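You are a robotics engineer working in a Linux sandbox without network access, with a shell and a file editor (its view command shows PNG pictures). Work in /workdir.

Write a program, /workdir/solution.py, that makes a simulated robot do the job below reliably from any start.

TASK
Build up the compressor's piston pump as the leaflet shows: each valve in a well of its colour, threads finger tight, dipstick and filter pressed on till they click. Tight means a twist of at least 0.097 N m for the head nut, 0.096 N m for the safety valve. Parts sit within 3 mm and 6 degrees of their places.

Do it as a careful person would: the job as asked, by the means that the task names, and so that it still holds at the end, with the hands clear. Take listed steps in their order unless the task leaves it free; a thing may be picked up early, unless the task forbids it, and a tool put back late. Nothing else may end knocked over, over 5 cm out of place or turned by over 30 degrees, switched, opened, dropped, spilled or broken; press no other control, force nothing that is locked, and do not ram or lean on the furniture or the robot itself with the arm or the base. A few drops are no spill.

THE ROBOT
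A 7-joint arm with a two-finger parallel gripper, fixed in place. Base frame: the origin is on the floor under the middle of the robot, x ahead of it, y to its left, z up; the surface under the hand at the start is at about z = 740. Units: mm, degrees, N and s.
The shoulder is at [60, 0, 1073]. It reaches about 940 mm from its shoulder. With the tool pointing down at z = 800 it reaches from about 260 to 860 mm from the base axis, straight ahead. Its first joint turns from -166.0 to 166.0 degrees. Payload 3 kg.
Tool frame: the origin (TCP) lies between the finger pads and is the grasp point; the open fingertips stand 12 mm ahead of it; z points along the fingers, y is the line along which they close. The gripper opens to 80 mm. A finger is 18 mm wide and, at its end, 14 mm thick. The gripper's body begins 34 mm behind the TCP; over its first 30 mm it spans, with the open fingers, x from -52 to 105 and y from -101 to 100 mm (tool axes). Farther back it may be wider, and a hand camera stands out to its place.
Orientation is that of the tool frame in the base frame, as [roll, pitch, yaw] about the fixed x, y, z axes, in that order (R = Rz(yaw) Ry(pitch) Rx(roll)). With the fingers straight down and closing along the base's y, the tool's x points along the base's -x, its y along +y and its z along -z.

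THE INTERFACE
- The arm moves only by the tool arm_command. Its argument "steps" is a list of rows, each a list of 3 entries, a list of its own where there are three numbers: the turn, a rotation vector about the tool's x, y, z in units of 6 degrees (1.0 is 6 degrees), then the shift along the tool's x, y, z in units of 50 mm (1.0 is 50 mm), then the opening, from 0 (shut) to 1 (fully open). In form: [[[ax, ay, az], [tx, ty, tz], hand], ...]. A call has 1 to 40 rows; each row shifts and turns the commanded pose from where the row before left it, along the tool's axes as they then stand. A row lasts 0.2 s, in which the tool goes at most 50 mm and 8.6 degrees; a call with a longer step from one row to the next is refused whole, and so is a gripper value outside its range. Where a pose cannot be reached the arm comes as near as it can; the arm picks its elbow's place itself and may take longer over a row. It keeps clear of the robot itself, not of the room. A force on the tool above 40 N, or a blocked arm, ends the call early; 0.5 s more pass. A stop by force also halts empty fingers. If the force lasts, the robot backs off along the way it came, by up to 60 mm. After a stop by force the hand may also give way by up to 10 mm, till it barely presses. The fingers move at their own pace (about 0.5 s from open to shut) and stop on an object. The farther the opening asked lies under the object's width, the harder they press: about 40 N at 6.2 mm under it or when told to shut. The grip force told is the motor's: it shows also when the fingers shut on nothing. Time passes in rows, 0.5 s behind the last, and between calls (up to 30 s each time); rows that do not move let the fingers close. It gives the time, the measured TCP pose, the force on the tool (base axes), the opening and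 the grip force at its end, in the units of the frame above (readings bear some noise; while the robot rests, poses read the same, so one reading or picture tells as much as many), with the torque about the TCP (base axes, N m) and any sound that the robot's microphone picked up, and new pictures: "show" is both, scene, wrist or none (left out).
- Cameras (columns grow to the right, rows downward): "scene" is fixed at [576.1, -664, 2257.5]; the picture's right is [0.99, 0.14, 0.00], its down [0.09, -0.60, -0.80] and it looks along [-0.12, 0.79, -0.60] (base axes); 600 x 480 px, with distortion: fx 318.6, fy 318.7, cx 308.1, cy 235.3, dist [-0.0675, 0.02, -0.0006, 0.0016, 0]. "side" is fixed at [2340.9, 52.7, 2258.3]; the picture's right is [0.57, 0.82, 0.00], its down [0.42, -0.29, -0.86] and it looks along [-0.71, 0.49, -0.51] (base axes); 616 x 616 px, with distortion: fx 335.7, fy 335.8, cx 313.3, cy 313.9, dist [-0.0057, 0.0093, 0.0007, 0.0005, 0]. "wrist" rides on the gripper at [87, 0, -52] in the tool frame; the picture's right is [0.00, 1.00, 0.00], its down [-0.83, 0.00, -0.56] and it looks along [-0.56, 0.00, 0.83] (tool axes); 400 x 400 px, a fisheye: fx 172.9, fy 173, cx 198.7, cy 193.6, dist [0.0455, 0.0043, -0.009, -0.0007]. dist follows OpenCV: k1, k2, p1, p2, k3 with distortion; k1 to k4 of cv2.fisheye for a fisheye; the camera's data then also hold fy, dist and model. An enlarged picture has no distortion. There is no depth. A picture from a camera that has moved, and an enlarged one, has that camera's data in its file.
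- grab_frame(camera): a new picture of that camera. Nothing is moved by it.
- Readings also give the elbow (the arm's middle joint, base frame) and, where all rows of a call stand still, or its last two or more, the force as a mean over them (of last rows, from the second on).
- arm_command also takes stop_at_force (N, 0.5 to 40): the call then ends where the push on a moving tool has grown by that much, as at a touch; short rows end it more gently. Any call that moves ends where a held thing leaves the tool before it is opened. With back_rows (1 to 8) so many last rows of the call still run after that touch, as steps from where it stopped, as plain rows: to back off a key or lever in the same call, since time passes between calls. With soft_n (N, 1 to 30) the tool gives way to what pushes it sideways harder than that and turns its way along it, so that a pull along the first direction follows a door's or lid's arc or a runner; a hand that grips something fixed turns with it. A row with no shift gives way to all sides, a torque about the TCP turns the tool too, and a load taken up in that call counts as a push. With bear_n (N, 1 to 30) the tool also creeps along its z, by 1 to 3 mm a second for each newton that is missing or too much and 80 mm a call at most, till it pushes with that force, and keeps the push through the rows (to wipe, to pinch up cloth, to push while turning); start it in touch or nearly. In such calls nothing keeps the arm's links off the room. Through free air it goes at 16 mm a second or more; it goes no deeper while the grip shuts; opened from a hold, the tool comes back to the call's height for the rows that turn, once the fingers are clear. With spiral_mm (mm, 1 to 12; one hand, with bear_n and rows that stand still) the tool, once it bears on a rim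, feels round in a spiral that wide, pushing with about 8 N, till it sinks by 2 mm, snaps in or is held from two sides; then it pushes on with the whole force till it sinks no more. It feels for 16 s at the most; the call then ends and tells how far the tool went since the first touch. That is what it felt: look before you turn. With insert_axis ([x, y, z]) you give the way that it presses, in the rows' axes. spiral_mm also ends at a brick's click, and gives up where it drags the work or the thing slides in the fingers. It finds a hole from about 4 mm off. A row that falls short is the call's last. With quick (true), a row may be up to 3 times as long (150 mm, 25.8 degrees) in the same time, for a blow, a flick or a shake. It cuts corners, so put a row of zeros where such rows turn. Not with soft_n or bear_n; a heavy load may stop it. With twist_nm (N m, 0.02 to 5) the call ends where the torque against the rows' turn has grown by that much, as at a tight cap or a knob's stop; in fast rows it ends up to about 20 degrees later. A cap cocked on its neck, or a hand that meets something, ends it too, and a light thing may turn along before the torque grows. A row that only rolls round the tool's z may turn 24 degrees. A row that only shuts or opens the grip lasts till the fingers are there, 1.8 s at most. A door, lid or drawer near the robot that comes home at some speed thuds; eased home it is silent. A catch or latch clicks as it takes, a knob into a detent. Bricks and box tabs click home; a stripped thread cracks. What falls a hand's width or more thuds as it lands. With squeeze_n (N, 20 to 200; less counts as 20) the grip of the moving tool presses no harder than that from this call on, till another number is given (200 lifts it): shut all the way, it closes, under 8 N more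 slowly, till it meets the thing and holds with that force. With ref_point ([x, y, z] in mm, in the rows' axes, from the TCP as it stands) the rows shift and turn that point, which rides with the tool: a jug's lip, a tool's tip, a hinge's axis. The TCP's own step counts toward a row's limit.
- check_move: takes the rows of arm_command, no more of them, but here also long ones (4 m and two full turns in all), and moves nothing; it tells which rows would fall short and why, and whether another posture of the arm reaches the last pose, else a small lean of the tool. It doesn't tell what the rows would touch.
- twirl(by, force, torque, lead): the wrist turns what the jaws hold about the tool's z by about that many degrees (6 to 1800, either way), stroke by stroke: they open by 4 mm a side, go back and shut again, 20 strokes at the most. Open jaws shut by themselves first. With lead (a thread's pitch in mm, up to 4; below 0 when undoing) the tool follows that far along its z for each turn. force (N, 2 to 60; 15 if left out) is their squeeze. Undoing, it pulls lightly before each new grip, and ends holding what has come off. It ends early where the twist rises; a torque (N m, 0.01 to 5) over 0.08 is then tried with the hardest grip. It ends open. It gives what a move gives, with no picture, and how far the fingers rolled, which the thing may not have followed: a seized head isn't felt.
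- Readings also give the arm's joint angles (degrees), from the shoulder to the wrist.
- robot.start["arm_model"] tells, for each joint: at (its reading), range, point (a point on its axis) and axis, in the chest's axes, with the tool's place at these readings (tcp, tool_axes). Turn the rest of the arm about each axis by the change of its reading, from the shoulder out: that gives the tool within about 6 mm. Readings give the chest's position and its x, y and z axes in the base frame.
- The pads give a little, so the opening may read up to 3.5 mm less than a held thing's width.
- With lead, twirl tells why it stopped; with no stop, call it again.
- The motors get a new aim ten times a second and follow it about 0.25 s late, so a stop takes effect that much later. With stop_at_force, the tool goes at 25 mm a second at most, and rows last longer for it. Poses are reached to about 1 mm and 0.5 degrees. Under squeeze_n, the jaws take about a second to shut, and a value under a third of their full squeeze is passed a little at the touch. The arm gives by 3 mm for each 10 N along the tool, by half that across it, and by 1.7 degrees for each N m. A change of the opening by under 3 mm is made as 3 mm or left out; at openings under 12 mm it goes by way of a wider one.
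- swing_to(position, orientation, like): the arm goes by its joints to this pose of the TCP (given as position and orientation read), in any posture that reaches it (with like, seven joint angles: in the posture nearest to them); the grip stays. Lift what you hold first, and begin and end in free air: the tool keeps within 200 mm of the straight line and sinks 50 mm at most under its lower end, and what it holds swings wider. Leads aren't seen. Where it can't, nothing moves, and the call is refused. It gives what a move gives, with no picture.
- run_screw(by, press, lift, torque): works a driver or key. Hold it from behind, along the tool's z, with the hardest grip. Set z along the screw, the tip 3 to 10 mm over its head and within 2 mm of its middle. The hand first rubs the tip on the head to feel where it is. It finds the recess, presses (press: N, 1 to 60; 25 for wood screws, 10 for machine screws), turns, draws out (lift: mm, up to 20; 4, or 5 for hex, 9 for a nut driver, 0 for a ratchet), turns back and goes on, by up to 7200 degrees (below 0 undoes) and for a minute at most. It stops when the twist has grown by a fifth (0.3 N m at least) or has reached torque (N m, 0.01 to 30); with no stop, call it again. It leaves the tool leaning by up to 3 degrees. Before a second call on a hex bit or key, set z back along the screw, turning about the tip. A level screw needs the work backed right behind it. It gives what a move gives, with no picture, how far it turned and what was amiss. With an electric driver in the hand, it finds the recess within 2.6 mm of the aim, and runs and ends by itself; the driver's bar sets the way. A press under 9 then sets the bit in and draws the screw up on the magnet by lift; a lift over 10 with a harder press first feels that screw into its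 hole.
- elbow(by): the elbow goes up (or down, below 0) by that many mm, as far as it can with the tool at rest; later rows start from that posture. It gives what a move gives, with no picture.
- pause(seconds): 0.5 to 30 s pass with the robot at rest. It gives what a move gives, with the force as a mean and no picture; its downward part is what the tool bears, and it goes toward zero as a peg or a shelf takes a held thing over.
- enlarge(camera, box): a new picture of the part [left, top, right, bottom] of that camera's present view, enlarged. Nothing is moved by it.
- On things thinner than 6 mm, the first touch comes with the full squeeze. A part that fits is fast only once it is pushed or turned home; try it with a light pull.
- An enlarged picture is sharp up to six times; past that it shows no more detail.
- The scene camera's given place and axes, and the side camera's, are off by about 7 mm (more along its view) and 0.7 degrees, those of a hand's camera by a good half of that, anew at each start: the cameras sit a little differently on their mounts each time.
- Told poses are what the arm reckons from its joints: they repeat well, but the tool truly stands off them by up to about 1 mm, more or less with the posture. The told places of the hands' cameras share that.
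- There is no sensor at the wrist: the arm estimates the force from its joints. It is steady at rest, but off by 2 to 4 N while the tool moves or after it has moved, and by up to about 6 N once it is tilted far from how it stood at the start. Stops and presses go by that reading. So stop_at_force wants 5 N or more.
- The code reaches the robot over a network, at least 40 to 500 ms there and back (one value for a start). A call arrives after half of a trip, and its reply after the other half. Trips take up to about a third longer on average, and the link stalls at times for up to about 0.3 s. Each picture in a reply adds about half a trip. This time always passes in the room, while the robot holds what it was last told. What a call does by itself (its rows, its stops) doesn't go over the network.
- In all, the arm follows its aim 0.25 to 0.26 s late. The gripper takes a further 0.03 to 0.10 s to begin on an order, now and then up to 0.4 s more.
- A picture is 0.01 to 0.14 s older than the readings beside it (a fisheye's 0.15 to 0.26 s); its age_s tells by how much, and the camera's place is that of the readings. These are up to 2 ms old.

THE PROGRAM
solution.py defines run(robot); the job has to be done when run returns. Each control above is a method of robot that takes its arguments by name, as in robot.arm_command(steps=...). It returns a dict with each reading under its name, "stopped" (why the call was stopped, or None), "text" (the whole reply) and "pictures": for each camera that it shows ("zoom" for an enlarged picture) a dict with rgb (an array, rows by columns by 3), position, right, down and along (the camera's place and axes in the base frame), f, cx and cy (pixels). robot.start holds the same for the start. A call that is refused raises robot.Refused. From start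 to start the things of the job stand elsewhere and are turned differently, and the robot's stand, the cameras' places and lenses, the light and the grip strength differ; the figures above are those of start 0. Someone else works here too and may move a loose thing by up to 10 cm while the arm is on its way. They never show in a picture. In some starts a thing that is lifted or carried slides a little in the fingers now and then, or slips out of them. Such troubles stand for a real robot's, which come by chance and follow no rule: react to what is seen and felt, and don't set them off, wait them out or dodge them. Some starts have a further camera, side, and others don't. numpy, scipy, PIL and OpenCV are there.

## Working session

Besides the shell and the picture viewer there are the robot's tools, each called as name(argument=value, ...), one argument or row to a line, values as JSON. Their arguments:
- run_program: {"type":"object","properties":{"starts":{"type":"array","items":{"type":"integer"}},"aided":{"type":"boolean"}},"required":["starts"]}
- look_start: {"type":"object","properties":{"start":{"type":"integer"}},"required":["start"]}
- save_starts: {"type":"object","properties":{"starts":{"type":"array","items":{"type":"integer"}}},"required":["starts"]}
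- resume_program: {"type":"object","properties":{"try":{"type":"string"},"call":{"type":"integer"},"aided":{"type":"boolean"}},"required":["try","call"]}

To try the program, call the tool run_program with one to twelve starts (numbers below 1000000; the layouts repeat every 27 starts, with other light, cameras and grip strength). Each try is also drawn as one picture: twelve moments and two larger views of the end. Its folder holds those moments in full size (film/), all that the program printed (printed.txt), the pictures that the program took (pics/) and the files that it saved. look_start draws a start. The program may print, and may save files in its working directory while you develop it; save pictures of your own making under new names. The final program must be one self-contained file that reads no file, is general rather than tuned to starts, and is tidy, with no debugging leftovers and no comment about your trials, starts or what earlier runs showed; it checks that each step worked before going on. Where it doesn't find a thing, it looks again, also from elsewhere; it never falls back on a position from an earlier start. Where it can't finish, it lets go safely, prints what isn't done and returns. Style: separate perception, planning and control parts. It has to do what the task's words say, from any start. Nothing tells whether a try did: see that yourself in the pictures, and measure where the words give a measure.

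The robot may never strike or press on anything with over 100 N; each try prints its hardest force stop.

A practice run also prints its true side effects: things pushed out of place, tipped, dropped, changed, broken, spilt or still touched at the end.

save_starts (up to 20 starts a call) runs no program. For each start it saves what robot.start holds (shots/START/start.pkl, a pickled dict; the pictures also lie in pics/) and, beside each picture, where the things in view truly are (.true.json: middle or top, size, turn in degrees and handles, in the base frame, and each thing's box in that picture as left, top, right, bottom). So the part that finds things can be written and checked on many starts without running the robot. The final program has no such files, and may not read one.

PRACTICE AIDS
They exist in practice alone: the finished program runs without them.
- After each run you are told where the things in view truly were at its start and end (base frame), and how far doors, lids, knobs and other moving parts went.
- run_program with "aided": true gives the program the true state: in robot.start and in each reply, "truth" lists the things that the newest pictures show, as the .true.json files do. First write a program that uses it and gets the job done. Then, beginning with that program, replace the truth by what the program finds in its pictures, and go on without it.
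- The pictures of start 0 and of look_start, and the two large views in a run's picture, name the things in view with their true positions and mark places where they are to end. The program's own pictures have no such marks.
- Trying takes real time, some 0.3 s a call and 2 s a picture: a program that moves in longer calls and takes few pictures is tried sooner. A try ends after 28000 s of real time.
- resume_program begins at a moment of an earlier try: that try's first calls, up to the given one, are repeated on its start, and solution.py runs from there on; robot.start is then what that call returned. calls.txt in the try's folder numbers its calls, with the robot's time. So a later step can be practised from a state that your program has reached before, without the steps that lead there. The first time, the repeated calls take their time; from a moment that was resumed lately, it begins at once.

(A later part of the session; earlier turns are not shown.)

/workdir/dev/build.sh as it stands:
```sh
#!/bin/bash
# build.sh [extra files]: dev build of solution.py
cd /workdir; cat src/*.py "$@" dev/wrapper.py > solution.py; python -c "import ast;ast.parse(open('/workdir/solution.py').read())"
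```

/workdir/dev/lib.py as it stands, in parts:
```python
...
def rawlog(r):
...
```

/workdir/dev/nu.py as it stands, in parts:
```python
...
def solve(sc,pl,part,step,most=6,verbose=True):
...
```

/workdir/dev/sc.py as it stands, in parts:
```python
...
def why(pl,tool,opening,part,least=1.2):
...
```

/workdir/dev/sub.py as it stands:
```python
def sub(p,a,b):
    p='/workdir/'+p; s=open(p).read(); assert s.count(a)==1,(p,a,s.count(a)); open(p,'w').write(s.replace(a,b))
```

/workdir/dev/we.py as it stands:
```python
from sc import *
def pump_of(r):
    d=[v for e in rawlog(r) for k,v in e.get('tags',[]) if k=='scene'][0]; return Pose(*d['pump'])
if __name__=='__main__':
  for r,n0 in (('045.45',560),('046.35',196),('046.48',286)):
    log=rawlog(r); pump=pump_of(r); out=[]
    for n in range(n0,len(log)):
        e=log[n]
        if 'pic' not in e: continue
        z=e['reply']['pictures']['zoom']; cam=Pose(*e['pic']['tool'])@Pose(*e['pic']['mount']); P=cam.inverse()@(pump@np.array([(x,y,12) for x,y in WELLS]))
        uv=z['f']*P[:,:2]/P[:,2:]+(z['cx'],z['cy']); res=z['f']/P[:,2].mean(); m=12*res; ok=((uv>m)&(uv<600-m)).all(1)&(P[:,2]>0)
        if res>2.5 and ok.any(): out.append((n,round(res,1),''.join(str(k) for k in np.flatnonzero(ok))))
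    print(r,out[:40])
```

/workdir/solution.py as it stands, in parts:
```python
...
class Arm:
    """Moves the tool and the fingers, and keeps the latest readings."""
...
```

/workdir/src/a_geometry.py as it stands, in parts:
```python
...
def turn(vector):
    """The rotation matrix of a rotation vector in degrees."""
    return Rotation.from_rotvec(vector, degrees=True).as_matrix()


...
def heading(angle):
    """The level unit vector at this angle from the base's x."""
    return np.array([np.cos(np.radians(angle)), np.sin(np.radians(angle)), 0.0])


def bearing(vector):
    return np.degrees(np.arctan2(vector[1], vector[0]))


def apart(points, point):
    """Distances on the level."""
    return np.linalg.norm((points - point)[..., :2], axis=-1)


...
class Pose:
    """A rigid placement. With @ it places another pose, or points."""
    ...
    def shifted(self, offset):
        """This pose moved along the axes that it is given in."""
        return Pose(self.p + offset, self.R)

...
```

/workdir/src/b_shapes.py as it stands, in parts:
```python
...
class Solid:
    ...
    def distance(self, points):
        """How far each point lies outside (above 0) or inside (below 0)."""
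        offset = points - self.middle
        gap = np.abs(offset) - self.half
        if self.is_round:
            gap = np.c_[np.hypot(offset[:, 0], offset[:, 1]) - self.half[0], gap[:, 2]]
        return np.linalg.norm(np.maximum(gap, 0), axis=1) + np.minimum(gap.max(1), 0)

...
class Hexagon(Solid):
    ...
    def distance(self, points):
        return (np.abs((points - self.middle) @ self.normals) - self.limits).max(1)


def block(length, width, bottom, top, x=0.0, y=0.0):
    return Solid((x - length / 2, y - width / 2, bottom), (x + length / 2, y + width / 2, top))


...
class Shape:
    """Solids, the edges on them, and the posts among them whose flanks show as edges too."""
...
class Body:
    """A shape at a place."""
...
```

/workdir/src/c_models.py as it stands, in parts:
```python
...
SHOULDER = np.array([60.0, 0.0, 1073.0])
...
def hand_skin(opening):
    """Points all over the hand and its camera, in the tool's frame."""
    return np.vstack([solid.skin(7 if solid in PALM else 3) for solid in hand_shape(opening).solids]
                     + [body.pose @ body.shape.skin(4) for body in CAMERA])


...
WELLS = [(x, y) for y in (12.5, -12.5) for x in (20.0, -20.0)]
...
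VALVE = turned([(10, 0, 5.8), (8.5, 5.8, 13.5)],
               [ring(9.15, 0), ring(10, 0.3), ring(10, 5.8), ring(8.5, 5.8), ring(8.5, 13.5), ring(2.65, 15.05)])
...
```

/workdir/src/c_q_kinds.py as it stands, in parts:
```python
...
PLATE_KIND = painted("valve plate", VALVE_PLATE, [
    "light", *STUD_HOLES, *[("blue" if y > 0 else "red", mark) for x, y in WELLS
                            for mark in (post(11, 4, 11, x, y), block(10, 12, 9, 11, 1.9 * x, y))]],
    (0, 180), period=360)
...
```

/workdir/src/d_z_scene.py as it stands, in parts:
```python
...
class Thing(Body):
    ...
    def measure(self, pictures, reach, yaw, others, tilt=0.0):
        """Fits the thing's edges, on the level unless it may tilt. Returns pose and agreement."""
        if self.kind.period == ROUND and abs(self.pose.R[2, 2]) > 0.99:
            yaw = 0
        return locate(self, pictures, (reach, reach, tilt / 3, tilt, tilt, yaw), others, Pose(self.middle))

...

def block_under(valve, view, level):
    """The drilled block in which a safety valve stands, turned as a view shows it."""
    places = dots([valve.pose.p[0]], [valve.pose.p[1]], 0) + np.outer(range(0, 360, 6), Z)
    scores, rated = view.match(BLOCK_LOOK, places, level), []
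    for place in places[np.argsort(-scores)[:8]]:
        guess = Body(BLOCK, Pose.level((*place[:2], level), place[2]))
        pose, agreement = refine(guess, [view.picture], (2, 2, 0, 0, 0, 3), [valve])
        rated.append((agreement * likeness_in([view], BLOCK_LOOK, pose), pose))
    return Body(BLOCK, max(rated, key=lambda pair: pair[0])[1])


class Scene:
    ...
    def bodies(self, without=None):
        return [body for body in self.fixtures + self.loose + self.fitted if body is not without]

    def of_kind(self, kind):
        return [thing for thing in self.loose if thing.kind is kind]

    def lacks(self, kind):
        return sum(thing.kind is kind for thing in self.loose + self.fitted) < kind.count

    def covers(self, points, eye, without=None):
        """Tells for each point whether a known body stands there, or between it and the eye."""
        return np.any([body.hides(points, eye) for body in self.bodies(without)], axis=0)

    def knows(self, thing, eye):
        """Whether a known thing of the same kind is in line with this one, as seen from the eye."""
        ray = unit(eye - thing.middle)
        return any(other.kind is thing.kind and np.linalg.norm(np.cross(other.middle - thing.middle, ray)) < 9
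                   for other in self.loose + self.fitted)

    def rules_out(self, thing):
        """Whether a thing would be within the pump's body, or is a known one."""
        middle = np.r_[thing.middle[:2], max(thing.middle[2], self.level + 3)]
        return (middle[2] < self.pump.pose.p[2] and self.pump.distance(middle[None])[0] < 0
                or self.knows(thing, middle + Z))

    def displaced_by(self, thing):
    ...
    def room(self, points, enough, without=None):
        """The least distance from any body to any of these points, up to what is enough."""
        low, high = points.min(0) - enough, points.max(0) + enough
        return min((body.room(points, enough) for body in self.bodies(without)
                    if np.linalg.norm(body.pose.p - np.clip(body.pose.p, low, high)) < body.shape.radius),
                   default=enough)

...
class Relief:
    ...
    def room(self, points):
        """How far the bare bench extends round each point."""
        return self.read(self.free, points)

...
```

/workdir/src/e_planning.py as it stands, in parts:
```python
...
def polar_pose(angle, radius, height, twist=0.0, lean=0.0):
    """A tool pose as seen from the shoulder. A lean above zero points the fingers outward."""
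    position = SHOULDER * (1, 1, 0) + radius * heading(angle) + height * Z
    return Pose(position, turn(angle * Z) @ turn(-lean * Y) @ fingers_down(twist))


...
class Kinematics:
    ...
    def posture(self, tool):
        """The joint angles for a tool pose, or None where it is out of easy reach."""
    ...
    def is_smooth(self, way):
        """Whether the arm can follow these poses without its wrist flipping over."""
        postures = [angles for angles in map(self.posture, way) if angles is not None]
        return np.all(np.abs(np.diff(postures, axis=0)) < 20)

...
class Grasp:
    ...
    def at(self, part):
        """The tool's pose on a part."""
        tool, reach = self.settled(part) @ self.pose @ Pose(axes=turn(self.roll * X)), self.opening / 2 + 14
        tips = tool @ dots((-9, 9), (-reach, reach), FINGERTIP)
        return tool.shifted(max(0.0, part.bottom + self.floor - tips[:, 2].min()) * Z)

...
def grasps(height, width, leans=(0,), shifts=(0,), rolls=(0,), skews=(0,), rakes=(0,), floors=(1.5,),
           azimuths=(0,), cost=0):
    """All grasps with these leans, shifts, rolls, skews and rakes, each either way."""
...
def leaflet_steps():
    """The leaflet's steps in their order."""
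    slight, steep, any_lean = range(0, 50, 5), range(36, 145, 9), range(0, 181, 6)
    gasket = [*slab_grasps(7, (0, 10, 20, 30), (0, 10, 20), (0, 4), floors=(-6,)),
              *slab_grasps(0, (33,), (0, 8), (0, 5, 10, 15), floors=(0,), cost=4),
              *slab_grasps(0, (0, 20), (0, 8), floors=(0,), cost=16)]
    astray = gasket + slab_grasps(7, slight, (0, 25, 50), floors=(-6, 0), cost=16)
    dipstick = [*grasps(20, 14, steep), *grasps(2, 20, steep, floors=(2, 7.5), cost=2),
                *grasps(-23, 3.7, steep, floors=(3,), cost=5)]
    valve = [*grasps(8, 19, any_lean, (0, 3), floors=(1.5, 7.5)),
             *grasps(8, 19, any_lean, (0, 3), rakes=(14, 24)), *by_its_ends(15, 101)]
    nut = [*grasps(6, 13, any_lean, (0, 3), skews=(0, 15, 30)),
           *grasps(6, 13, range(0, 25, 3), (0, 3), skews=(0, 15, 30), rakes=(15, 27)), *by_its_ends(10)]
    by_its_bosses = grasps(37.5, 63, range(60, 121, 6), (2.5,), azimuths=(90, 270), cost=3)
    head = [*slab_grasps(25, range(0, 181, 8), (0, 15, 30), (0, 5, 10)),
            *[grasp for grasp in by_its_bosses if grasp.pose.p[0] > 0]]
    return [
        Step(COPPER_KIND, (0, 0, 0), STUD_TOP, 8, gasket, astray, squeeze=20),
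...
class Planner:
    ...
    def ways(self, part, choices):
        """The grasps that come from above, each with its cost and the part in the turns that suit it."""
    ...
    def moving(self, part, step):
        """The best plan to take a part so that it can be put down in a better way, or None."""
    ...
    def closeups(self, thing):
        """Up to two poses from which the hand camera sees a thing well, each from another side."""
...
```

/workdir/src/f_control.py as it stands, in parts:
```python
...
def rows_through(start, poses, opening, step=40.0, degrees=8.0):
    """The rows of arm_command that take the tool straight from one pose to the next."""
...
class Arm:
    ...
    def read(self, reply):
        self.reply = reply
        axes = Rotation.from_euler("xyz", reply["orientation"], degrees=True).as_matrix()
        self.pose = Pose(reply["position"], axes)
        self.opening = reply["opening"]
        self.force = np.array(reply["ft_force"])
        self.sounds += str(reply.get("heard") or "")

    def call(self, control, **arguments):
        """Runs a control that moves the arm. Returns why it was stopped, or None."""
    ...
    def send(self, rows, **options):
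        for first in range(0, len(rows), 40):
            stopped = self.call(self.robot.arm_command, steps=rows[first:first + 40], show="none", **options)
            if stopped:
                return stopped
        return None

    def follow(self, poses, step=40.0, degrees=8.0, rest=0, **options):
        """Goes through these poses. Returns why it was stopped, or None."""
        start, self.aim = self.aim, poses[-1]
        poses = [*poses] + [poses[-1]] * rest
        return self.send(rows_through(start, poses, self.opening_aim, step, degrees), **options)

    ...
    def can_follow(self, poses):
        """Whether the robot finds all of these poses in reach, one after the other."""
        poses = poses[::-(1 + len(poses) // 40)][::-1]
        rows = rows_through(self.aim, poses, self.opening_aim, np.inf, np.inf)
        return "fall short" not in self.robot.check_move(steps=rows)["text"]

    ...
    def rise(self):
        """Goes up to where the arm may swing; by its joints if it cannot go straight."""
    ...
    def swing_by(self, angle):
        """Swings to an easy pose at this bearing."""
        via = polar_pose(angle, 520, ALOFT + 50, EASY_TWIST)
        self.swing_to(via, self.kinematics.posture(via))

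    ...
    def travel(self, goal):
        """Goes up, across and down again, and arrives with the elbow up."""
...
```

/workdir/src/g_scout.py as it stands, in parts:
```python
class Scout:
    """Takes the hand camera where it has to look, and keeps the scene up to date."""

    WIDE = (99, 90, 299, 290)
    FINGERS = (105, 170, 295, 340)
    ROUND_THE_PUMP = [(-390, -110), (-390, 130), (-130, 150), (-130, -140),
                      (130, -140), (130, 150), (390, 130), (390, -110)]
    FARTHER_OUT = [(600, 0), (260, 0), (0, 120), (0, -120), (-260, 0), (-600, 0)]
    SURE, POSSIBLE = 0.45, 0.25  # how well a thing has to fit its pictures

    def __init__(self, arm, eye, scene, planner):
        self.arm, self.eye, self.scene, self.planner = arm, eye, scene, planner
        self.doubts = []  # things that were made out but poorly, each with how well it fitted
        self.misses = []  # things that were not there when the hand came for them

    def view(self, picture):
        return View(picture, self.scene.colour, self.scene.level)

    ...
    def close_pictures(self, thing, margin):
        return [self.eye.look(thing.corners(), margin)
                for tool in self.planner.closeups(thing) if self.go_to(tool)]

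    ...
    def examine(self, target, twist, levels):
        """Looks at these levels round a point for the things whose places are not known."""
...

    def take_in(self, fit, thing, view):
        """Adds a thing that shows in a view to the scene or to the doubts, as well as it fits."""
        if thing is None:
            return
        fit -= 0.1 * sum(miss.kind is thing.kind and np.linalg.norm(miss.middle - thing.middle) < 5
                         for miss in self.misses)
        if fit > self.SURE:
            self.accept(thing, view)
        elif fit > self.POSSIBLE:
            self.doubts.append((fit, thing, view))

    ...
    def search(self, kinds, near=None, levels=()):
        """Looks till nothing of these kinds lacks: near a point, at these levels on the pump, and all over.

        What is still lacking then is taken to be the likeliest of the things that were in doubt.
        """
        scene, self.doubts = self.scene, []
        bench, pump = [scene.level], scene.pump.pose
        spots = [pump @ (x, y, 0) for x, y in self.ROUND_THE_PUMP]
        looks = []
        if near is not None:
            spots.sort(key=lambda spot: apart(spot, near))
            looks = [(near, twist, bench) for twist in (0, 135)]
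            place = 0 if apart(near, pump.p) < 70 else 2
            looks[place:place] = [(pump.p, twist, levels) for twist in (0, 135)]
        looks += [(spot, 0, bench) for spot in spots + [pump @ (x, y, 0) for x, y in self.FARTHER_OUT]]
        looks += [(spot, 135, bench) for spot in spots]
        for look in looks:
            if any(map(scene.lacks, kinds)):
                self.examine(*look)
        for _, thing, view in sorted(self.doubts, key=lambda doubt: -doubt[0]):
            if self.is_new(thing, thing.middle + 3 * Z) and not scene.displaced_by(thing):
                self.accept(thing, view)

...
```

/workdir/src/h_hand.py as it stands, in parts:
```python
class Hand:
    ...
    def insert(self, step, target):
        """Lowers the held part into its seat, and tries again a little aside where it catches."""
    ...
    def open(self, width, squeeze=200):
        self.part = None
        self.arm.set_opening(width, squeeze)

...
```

```bash
cd /workdir && python - <<'E'
import sys; sys.path.insert(0,'dev')
from sub import sub
S='src/d_z_scene.py'
sub(S,'''def block_under(valve''','''def make_out_tumbled(kind, pictures, near, scene):
    """Like make_out, but by its edges alone, for a round thing that may lie any way up."""
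    rated, middle = [], (kind.shape.low + kind.shape.high) / 2
    for tilt in (0, 20, 75, 100, 125, 155, 180):
        for azimuth in np.linspace(0, 360, 1 + int(10 * np.sin(np.radians(tilt))), endpoint=False):
            thing = Thing(kind.shape, Pose(near, turn(tilt * heading(azimuth))) @ Pose(-middle), kind)
            thing.pose, agreement = thing.measure(pictures, 3, 0, scene.bodies(), 14)
            rated.append((0.0 if scene.rules_out(thing) else agreement - 0.2, thing))
    return max(rated, key=lambda pair: pair[0])


def block_under(valve''')
sub(S,'''        """Whether a thing would be within the pump's body, or is a known one."""
        middle = np.r_[thing.middle[:2], max(thing.middle[2], self.level + 3)]
        return (middle[2] < self.pump.pose.p[2] and self.pump.distance(middle[None])[0] < 0
                or self.knows(thing, middle + Z))
''','''        """Whether a thing would be within the pump's body or its valve plate, or is a known one."""
        middle = np.r_[thing.middle[:2], max(thing.middle[2], self.level + 3)]
        return (middle[2] < self.pump.pose.p[2] and self.pump.distance(middle[None])[0] < 0
                or any(part.distance(middle[None])[0] < -0.7 for part in self.fitted if part.kind is PLATE_KIND)
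                or self.knows(thing, middle + Z))
''')
G='src/g_scout.py'
sub(G,'''    SURE, POSSIBLE = 0.45, 0.25  # how well a thing has to fit its pictures
''','''    SURE, LIKELY, POSSIBLE = 0.45, 0.35, 0.25  # how well a thing has to fit its pictures
''')
sub(G,'''        if fit > self.SURE:
''','''        if fit > (self.LIKELY if thing.kind in self.scene.strayed else self.SURE):
''')
sub(G,'''    def take_in(self, fit''','''    def look_into_wells(self, kind):
        """Looks whether a valve has dropped into one of the empty wells."""
        scene = self.scene
        plate = next((part for part in scene.fitted if part.kind is PLATE_KIND), None)
        if plate is None or kind.shape is not VALVE:
            return
        pictures = self.close_pictures(Body(Shape([block(62, 48, 4, 20)]), plate.pose), 4)
        for well in (plate.pose @ (x, y, 13) for x, y in WELLS if pictures):
            if scene.lacks(kind) and not scene.covers(well[None], well + Z)[0]:
                self.take_in(*make_out_tumbled(kind, pictures, well, scene), None)

    def take_in(self, fit''')
sub(G,'''            looks = [(near, twist, bench) for twist in (0, 135)]
            place = 0 if apart(near, pump.p) < 70 else 2
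            looks[place:place] = [(pump.p, twist, levels) for twist in (0, 135)]
        looks += [(spot, 0, bench) for spot in spots + [pump @ (x, y, 0) for x, y in self.FARTHER_OUT]]
        looks += [(spot, 135, bench) for spot in spots]
        for look in looks:
            if any(map(scene.lacks, kinds)):
                self.examine(*look)
''','''            looks = [(self.examine, near, twist, bench) for twist in (0, 135)]
            place = 0 if apart(near, pump.p) < 70 else 2
            looks[place:place] = [(self.examine, pump.p, twist, levels) for twist in (0, 135)]
            looks.append((self.look_into_wells, kinds[0]))
        farther = [pump @ (x, y, 0) for x, y in self.FARTHER_OUT]
        looks += [(self.examine, spot, 0, bench) for spot in spots + farther]
        looks += [(self.examine, spot, 135, bench) for spot in spots]
        for look, *arguments in looks:
            if any(map(scene.lacks, kinds)):
                look(*arguments)
''')
E
cd dev; cat > t2.py <<'E'
from nu import *
from we import pump_of
for r,n,w,tilt,az,z in (('046.35',190,0,177,0,12.3),('046.48',280,2,125,0,16),('046.48',280,2,125,90,16),('046.48',280,2,125,200,16),('046.48',280,2,27,30,16.2),('046.48',280,2,27,130,16.2),('046.48',280,3,100,60,19)):
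    sc,pl,steps=at(r,n); steps=leaflet_steps(); pump=sc.pump.pose; sc.fitted=[]
    k=3 if r=='046.35' else 5
    for st in steps[:k]:
        P=sc.of_kind(st.kind)
        if P: sc.loose.remove(P[0])
        sc.fitted.append(Thing(st.kind.shape,pump@Pose(st.seat),st.kind))
    step=steps[k]; part=Thing(VALVE,Pose(pump@(*WELLS[w],z),pump.R@turn(tilt*heading(az)))@Pose(-6.75*Z),step.kind); sc.loose.append(part)
    t=time.time(); print(r,w,tilt,az,solve(sc,pl,part,step,3),'%.0fs'%(time.time()-t),flush=True)
print(len(pl.closeups(Body(Shape([block(62, 48, 4, 20)]), sc.fitted[2].pose))))
E
timeout 550 python t2.py
```

```text
046.35 0 177 0 (0, ['MOVE lean 174 [0. 0. 8.] w 19 roll 0 skew 0 rake 0 floor 7.5']) 37s
046.48 2 125 0 (1, ['top lean 0 at [ 0.  0. 25.] by [ -65. -113.    0.] 5+17s', 'MOVE lean 108 [-3.  0.  8.] w 19 roll 0 skew 0 rake 0 floor 7.5']) 24s
046.48 2 125 90 (2, ['top lean 0 at [ 0.  0. 25.] by [ -65. -113.    0.] 6+12s', 'side lean 15 at [28. 20.  5.] by [-57. -48.   0.] 6+2s', 'MOVE lean 108 [0. 0. 8.] w 19 roll 0 skew 0 rake 14 floor 1.5']) 27s
046.48 2 125 200 (1, ['top lean 0 at [ 0.  0. 25.] by [ -65. -113.    0.] 6+11s', 'MOVE lean 132 [0. 0. 8.] w 19 roll 0 skew 0 rake 0 floor 1.5']) 20s
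046.48 2 27 30 (0, ['MOVE lean 12 [0. 0. 8.] w 19 roll 0 skew 0 rake 0 floor 7.5']) 4s
046.48 2 27 130 (0, ['MOVE lean 6 [3. 0. 8.] w 19 roll 0 skew 0 rake 0 floor 7.5']) 4s
046.48 3 100 60 (0, ['MOVE lean 72 [0. 0. 8.] w 19 roll 0 skew 0 rake 0 floor 7.5']) 3s
2
```

```bash
cd /workdir && python - <<'E'
import sys; sys.path.insert(0,'dev')
from sub import sub
sub('src/e_planning.py',"*grasps(8, 19, any_lean, (0, 3), floors=(1.5, 7.5)),","*grasps(8, 19, any_lean, (0, 3), floors=(1.5, 7.5, 9)),")
E
cd dev; timeout 500 python t2.py
```

```text
046.35 0 177 0 (0, ['MOVE lean 174 [0. 0. 8.] w 19 roll 0 skew 0 rake 0 floor 9']) 46s
046.48 2 125 0 (1, ['top lean 0 at [ 0.  0. 25.] by [ -65. -113.    0.] 7+16s', 'MOVE lean 108 [-3.  0.  8.] w 19 roll 0 skew 0 rake 0 floor 7.5']) 25s
046.48 2 125 90 (2, ['top lean 0 at [ 0.  0. 25.] by [ -65. -113.    0.] 7+12s', 'side lean 15 at [28. 20.  5.] by [-57. -48.   0.] 6+3s', 'MOVE lean 108 [0. 0. 8.] w 19 roll 0 skew 0 rake 14 floor 1.5']) 30s
046.48 2 125 200 (0, ['MOVE lean 126 [0. 0. 8.] w 19 roll 0 skew 0 rake 0 floor 9']) 5s
046.48 2 27 30 (0, ['MOVE lean 12 [0. 0. 8.] w 19 roll 0 skew 0 rake 0 floor 7.5']) 5s
046.48 2 27 130 (0, ['MOVE lean 6 [3. 0. 8.] w 19 roll 0 skew 0 rake 0 floor 9']) 5s
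046.48 3 100 60 (0, ['MOVE lean 84 [0. 0. 8.] w 19 roll 0 skew 0 rake 0 floor 9']) 3s
2
```

```bash
cd /workdir/dev && cat > t3.py <<'E'
from nu import *
import collections
for r,n,w,tilt,az,z in (('046.48',280,2,125,0,16),('046.48',280,2,125,90,16),('046.35',190,0,177,0,12.3)):
    sc,pl,steps=at(r,n); steps=leaflet_steps(); pump=sc.pump.pose; sc.fitted=[]
    k=3 if r=='046.35' else 5
    for st in steps[:k]:
        P=sc.of_kind(st.kind)
        if P: sc.loose.remove(P[0])
        sc.fitted.append(Thing(st.kind.shape,pump@Pose(st.seat),st.kind))
    step=steps[k]; part=Thing(VALVE,Pose(pump@(*WELLS[w],z),pump.R@turn(tilt*heading(az)))@Pose(-6.75*Z),step.kind); sc.loose.append(part)
    print('bottom',part.bottom-pump.p[2]); C=collections.Counter()
    for cost,g,guises in pl.ways(part,step.spare):
        if g.rake or g.floor==1.5: continue
        for gu in guises:
            tool=g.at(gu); rr=part.room(tool@hand_skin(g.opening),2)
            C['self' if rr<0.5 else why(pl,tool,g.opening,part)[:14]]+=1
    print(C.most_common(8))
import cProfile,pstats
p=cProfile.Profile(); p.enable(); pl.moving(part,step); p.disable(); pstats.Stats(p).sort_stats('cumtime').print_stats(12)
E
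timeout 500 python t3.py | grep -v "^$" | cut -c1-200
```

```text
bottom 5.165566678174059
[("['PUMP']@[ 10.", 39), ("['PUMP']@[-10.", 39), ("['PUMP']@[  4.", 30), ("['PUMP']@[ -4.", 29), ("['PUMP']@[  1.", 26), ("['PUMP']@[  7.", 24), ("['PUMP']@[ -2.", 18), ("['PUMP']@[ -8.", 15)]
bottom 5.165566678174059
[("['VALVE_PLATE'", 75), ("['PUMP']@[-52.", 24), ("['PUMP']@[ 25.", 18), ("['VALVE']@[ 6.", 15), ("['PUMP']@[-13.", 13), ("['PUMP']@[ 13.", 13), ("['PUMP']@[-25.", 12), ("['PUMP']@[-10.", 12)]
bottom 5.114395012341674
[('ok', 780), ('reach', 292), ("['PUMP']@[-10.", 287), ("['PUMP']@[ 10.", 255), ("['PUMP']@[-52.", 105), ("['PUMP']@[  4.", 99), ("['PUMP']@[ -4.", 96), ("['PUMP']@[  1.", 86)]
         12558914 function calls (12521715 primitive calls) in 51.526 seconds
   Ordered by: cumulative time
   List reduced from 195 to 12 due to restriction <12>
   ncalls  tottime  percall  cumtime  percall filename:lineno(function)
        1    0.005    0.005   51.526   51.526 /workdir/src/e_planning.py:402(moving)
      314    0.001    0.000   50.615    0.161 /workdir/src/e_planning.py:361(taking)
      314    0.001    0.000   50.614    0.161 /workdir/src/e_planning.py:273(best_of)
19106/838    0.009    0.000   50.614    0.060 {built-in method builtins.max}
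     1081    0.010    0.000   50.611    0.047 /workdir/src/e_planning.py:275(<genexpr>)
     7696    0.033    0.000   50.601    0.007 /workdir/src/e_planning.py:370(<genexpr>)
     7382    0.111    0.000   50.566    0.007 /workdir/src/e_planning.py:363(rate)
     8182    0.063    0.000   37.843    0.005 /workdir/src/d_z_scene.py:144(room)
     4862    0.037    0.000   34.742    0.007 /workdir/src/e_planning.py:332(rate_for_work)
    47584    4.400    0.000   34.033    0.001 /workdir/src/b_shapes.py:161(room)
40430/21595    0.078    0.000   33.954    0.002 {built-in method builtins.min}
    48384    0.642    0.000   33.686    0.001 /workdir/src/d_z_scene.py:147(<genexpr>)
```

```bash
cd /workdir/dev && head -30 state.py | cut -c1-220; echo; cat mkstate.py | cut -c1-220; echo; head -20 xr.py | cut -c1-220; sed -n 1,3p ../runs/046_start50/calls.txt | cut -c1-200; sed -n 217,218p ../runs/046_start50/calls.txt | cut -c1-200
```

```text
STATE={'cal': {'mount': [[83.49769542911014, -3.3208073583275004, -46.09396345235135], [[0.002378374074958995, -0.825375683632461, -0.5645788910373905], [0.9999887162930232, -0.00035866319749194115, 0.004736944937832749]

"mkstate.py RUN: embeds calibration of a run in dev/state.py"
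from lib import *
import pickle
P,log=runpics(sys.argv[1])
cal=[dict(e['tags'])['cal'] for e in log if 'cal' in dict(e.get('tags',[]))][0]
lens=log[0]['reply']['pictures']['wrist']
tm=[p.tool.inverse()@told(log[p.n]['reply']['pictures']['zoom']) for p in P[15:17]]
T=[]
for e in log:
    for o in e.get('reply',{}).get('truth') or []:
        T=[t for t in T if t['name']!=o['name'] or (o['name'] in('head nut','intake valve','delivery valve') and np.linalg.norm(np.subtract(t['centre'],o['centre']))>8)]+[o]
S=dict(cal=cal,lens={k:lens[k] for k in('f','cx','cy','dist')},tm=(tm[0].p,tm[0].R),truth=T)
def L(o):
    if isinstance(o,dict): return {k:L(v) for k,v in o.items()}
    if isinstance(o,(list,tuple)): return [L(v) for v in o]
    return o.tolist() if hasattr(o,'tolist') else o
open('/workdir/dev/state.py','w').write('STATE='+repr(L(S))+'\n')
for t in T:
    if t['centre'][2]<800: print(t['name'],np.round(t['centre']),t['yaw'])

class Res(Exp):
    def __init__(s,robot,layers):
        s.robot=robot; s.arm=Arm(robot); s.arm.opening_aim=min(80,s.arm.opening); e=s.eye=Eye.__new__(Eye); e.robot=robot; e.arm=s.arm; e.lens=STATE['lens']
        e.told_mounts=[Pose(*STATE['tm'])]*12; e.mount=Pose(*STATE['cal']['mount']); s.pump=Pose(*STATE['cal']['pump'])
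        TAP.log[0]['reply']['truth']=STATE['truth']
        s.fixed=[Body(PUMP,s.pump)]+[Body(sh,s.pump@Pose(p)) for sh,p in layers]
LAYERS=[(COPPER_GASKET,(0,0,0)),(VALVE_PLATE,(0,0,1.5)),(HEAD_GASKET,(0,0,11.5)),(HEAD,(0,0,13))]
def lean(g,a): return g@Pose(axes=turn(a*Y))
def tr(name): print('   truth',[(np.round(t['centre'],1).tolist(),t['yaw'],t.get('tilt')) for t in TAP.last_truth if t['name']==name and t['centre'][2]>790])
def said(x,r): a=x.arm; a.read(r); a.aim=a.pose; a.opening_aim=a.opening; print(TAP.n,r['text'][:700].replace('\n',' | '))
def said(x,r,t=''):
    a=x.arm; a.read(r); a.aim=a.pose; a.opening_aim=a.opening
    print(TAP.n,t,r['clock'],(x.pump.inverse()@a.pose).p,'az %.0f'%bearing((x.pump.inverse()@a.pose).R[:,0]*-1+0*X),'q7',r['joint angles'][6],'F',a.force,'T',r['ft_torque'][2],'op',a.opening,{k:v for k,v in r.items() if 
def extra(r): return {k:v for k,v in r.items() if k not in ('text','clock','position','orientation','ft_force','mean force','ft_torque','opening','finger_force','joint angles','elbow','chest position','chest axes','truth
def rd(arm,t=''):
    r=arm.reply; print(f'  [{TAP.n}] {t}: z %.1f'%(arm.pose.p[2]-852),'err',arm.pose.p-arm.aim.p,'F',arm.force,'op',arm.opening,(r['stopped'] or '')[:25],extra(r))
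def push(x,goal,steps,dz=.7,limit=32):
    a=x.arm
    for k in range(steps):
        a.follow([a.aim.shifted(-Z*dz)]); rd(a,'push')
1 2.7 s swing_to
2 2.9 s enlarge
3 3.1 s enlarge
217 383.7 s arm_command
218 385.4 s arm_command
```

```bash
cd /workdir/dev && python - <<'E'
from lib import *
log=rawlog('046.50'); S=log[0]['reply']
def L(o):
    if isinstance(o,dict): return {k:L(v) for k,v in o.items()}
    if isinstance(o,(list,tuple)): return [L(v) for v in o]
    return o.tolist() if hasattr(o,'tolist') else o
open('xa.py','w').write(f"""

def run(robot):
    robot.start.setdefault('arm_model',{L(S['arm_model'])!r}); ROWS={L(log[217]['args']['steps'])!r}
    for k,v in {L(log[215]['reply'] | {'truth':0,'pictures':0,'text':''})!r}.items(): robot.start.setdefault(k,v)
    arm=Arm(robot); arm.opening_aim=0; way=[arm.pose]
    def say(t): print(t,arm.pose.p,round(180-arm.pose.tilt),arm.reply['joint angles'],arm.force,arm.opening,arm.reply['stopped'])
    for a,t,_ in ROWS: way.append(way[-1]@Pose(np.array(t)*50,turn(np.array(a)*6)))
    print('can follow',arm.can_follow(way[1:]),arm.can_follow(way[1:12]),'smooth',arm.kinematics.is_smooth(way),arm.kinematics.is_smooth(way[:8]))
    print(arm.send(ROWS)); say('stuck')
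    arm.rise(); say('risen')
    arm.travel(way[-1].shifted(45*Z)); say('there'); print(arm.kinematics.posture(arm.pose))
""")
E
cd ..; dev/build.sh dev/xa.py
```

```text
(no output)
```

resume_program(
  try="046_start50",
  call=216,
  aided=true,
)

```text
start 50: the program crashed; ended at 384 s after 5 calls; force stops 0; side effects: twin stick is still touched; picture: runs/047_start50/film.png
truly, at the start (base frame, mm): copper gasket middle [64.0, 561.0, 755.0], turned -43.0 degrees; valve plate middle [285.0, 670.0, 745.0], turned 30.0 degrees; delivery valve middle [373.0, 313.0, 747.0], turned -77.0 degrees; delivery valve middle [404.0, 209.0, 747.0], turned 133.0 degrees; intake valve middle [618.0, 305.0, 747.0], turned -76.0 degrees; intake valve middle [327.0, 355.0, 747.0], turned 124.0 degrees; head gasket middle [129.0, 632.0, 755.0], turned -43.0 degrees; cylinder head middle [711.0, 344.0, 767.0], turned 116.0 degrees; pleated element middle [495.0, 70.0, 751.0], turned -149.0 degrees; pump dipstick middle [1.0, 532.0, 750.0], turned -155.0 degrees; safety valve middle [192.0, 704.0, 793.0], turned -45.0 degrees; filter base middle [505.0, 365.0, 749.0], turned 110.0 degrees; filter cover middle [565.0, 135.0, 754.0], turned -176.0 degrees
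truly, at the end (base frame, mm): copper gasket middle [353.0, 495.0, 853.0], turned -45.0 degrees; valve plate middle [715.0, 139.0, 745.0], turned 60.0 degrees; delivery valve middle [373.0, 313.0, 747.0], turned -77.0 degrees; delivery valve middle [404.0, 209.0, 747.0], turned 133.0 degrees; intake valve middle [618.0, 305.0, 747.0], turned -76.0 degrees; intake valve middle [327.0, 355.0, 747.0], turned 124.0 degrees; head gasket middle [129.0, 632.0, 755.0], turned -43.0 degrees; cylinder head middle [711.0, 344.0, 767.0], turned 116.0 degrees; pleated element middle [495.0, 70.0, 751.0], turned -149.0 degrees; head nut middle [601.0, 438.0, 745.0], turned 152.0 degrees; head nut middle [442.0, 179.0, 745.0], turned -48.0 degrees; head nut middle [372.0, 646.0, 745.0], turned 108.0 degrees; head nut middle [499.0, 257.0, 745.0], turned 55.0 degrees; pump dipstick middle [211.0, 451.0, 779.0], turned -46.0 degrees; safety valve middle [192.0, 704.0, 793.0], turned -45.0 degrees; filter base middle [505.0, 365.0, 749.0], turned 110.0 degrees
can follow False True smooth False True
it fell short
stuck [186.7 453.1 788.3] 42 [124.4, 53.0, -30.2, 110.7, 145.1, -32.8, -205.3] [ 0.1 -1.3  1.6] 3.0 None
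cpu 0 s, 5 calls
Traceback (most recent call last):
  File "solution.py", line 2514, in run
    try: _run(TAP)
         ~~~~^^^^^
  File "solution.py", line 2480, in run
    arm.rise(); say('risen')
    ~~~~~~~~^^
  File "solution.py", line 1737, in rise
    self.swing_by(bearing(self.pose.p - SHOULDER))
    ~~~~~~~~~~~~~^^^^^^^^^^^^^^^^^^^^^^^^^^^^^^^^^
  File "solution.py", line 1744, in swing_by
    self.swing_to(via, self.kinematics.posture(via))
    ~~~~~~~~~~~~~^^^^^^^^^^^^^^^^^^^^^^^^^^^^^^^^^^^
  File "solution.py", line 1749, in swing_to
    stopped = self.call(self.robot.swing_to, position=goal.p.tolist(),
  File "solution.py", line 1691, in call
    raise OutOfReach(f"a move was refused: {refusal}") from None
<run_path>.OutOfReach: a move was refused: it found no way there; nothing moved
```

```bash
cd /workdir/dev && python - <<'E'
s=open('xa.py').read()
s=s[:s.index("    arm.rise(); say('risen')")]+"""
    def attempt(t,f):
        try: f(); say(t); return True
        except Trouble as e: print(t,'failed',e); return False
    attempt('up',lambda:arm.follow([arm.aim.shifted(250*Z)],rest=2)); arm.aim=arm.pose
    def swing(goal,**k):
        o=Rotation.from_matrix(goal.R@turn((0.01,0.01,0))).as_euler('xyz',degrees=True); arm.call(robot.swing_to,position=goal.p.tolist(),orientation=o.tolist(),**k); arm.aim=arm.pose
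    for name,goal in (('same',arm.pose.shifted(250*Z)),('easy',polar_pose(bearing(arm.pose.p-SHOULDER),520,1085,45)),('down',Pose(arm.pose.p+250*Z,turn(swing_(arm.pose.R[:,2],-Z))@arm.pose.R))):
        print(name,robot.check_move(steps=rows_through(arm.aim,[goal],0,4000,400))['text'][:300])
    if attempt('swing any',lambda:swing(polar_pose(bearing(arm.pose.p-SHOULDER),520,1085,45))): attempt('swing like',lambda:arm.swing_by(bearing(arm.pose.p-SHOULDER)))
    else:
        attempt('elbow',lambda:arm.call(robot.elbow,by=300)); arm.aim=arm.pose
        attempt('rise',arm.rise)
    attempt('there',lambda:arm.travel(way[-1].shifted(45*Z))); print(arm.kinematics.posture(arm.pose))
swing_=swing
"""
open('xa.py','w').write(s)
E
cd ..; dev/build.sh dev/xa.py
```

```text
(no output)
```

resume_program(
  try="046_start50",
  call=216,
)

```text
start 50: the program ran to its end; ended at 387 s after 13 calls; force stops 0; side effects: twin stick is still touched; picture: runs/048_start50/film.png
truly, at the start (base frame, mm): copper gasket middle [64.0, 561.0, 755.0], turned -43.0 degrees; valve plate middle [285.0, 670.0, 745.0], turned 30.0 degrees; delivery valve middle [373.0, 313.0, 747.0], turned -77.0 degrees; delivery valve middle [404.0, 209.0, 747.0], turned 133.0 degrees; intake valve middle [618.0, 305.0, 747.0], turned -76.0 degrees; intake valve middle [327.0, 355.0, 747.0], turned 124.0 degrees; head gasket middle [129.0, 632.0, 755.0], turned -43.0 degrees; cylinder head middle [711.0, 344.0, 767.0], turned 116.0 degrees; pleated element middle [495.0, 70.0, 751.0], turned -149.0 degrees; pump dipstick middle [1.0, 532.0, 750.0], turned -155.0 degrees; safety valve middle [192.0, 704.0, 793.0], turned -45.0 degrees; filter base middle [505.0, 365.0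, 749.0], turned 110.0 degrees; filter cover middle [565.0, 135.0, 754.0], turned -176.0 degrees
truly, at the end (base frame, mm): copper gasket middle [353.0, 495.0, 853.0], turned -45.0 degrees; valve plate middle [715.0, 139.0, 745.0], turned 60.0 degrees; delivery valve middle [373.0, 313.0, 747.0], turned -77.0 degrees; delivery valve middle [404.0, 209.0, 747.0], turned 133.0 degrees; intake valve middle [618.0, 305.0, 747.0], turned -76.0 degrees; intake valve middle [327.0, 355.0, 747.0], turned 124.0 degrees; head gasket middle [129.0, 632.0, 755.0], turned -43.0 degrees; cylinder head middle [711.0, 344.0, 767.0], turned 116.0 degrees; pleated element middle [495.0, 70.0, 751.0], turned -149.0 degrees; head nut middle [601.0, 438.0, 745.0], turned 152.0 degrees; head nut middle [442.0, 179.0, 745.0], turned -48.0 degrees; head nut middle [372.0, 646.0, 745.0], turned 108.0 degrees; head nut middle [499.0, 257.0, 745.0], turned 55.0 degrees; pump dipstick middle [210.0, 450.0, 782.0], turned -45.0 degrees; safety valve middle [192.0, 704.0, 793.0], turned -45.0 degrees; filter base middle [505.0, 365.0, 749.0], turned 110.0 degrees
can follow False True smooth False True
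it fell short
stuck [186.3 452.6 788.6] 42 [124.4, 53.0, -30.3, 110.5, 145.8, -33.0, -206.0] [ 0.9 -1.3  1.4] 3.0 None
up [186.2 452.2 790.6] 42 [124.6, 52.5, -30.4, 111.1, 145.3, -32.7, -205.9] [ 0.  -0.6  1.2] 3.0 None
same would fall short: row 1 (row 1: the arm would meet the robot's body; short by 249.0 mm and 0.0 degrees; another posture of the arm reaches the last pose)
easy would fall short: row 1 (row 1: joint 6, 7 at its end (1 is at the shoulder); short by 289.0 mm and 56.0 degrees; another posture of the arm reaches the last pose)
down would fall short: row 1 (row 1: joint 6, 7 at its end (1 is at the shoulder); short by 230.0 mm and 39.0 degrees; another posture of the arm reaches the last pose)
swing any failed a move was refused: it found no way there; nothing moved
elbow [186.2 452.3 790.5] 42 [124.6, 52.6, -30.4, 111.1, 145.3, -32.7, -205.9] [ 0.2 -0.7  1.2] 3.0 None
rise failed a move was refused: it found no way there; nothing moved
there failed a move was refused: it found no way there; nothing moved
[ 83.19  22.84   0.   137.55 -79.34  42.06  -5.62]
cpu 0 s, 13 calls
```

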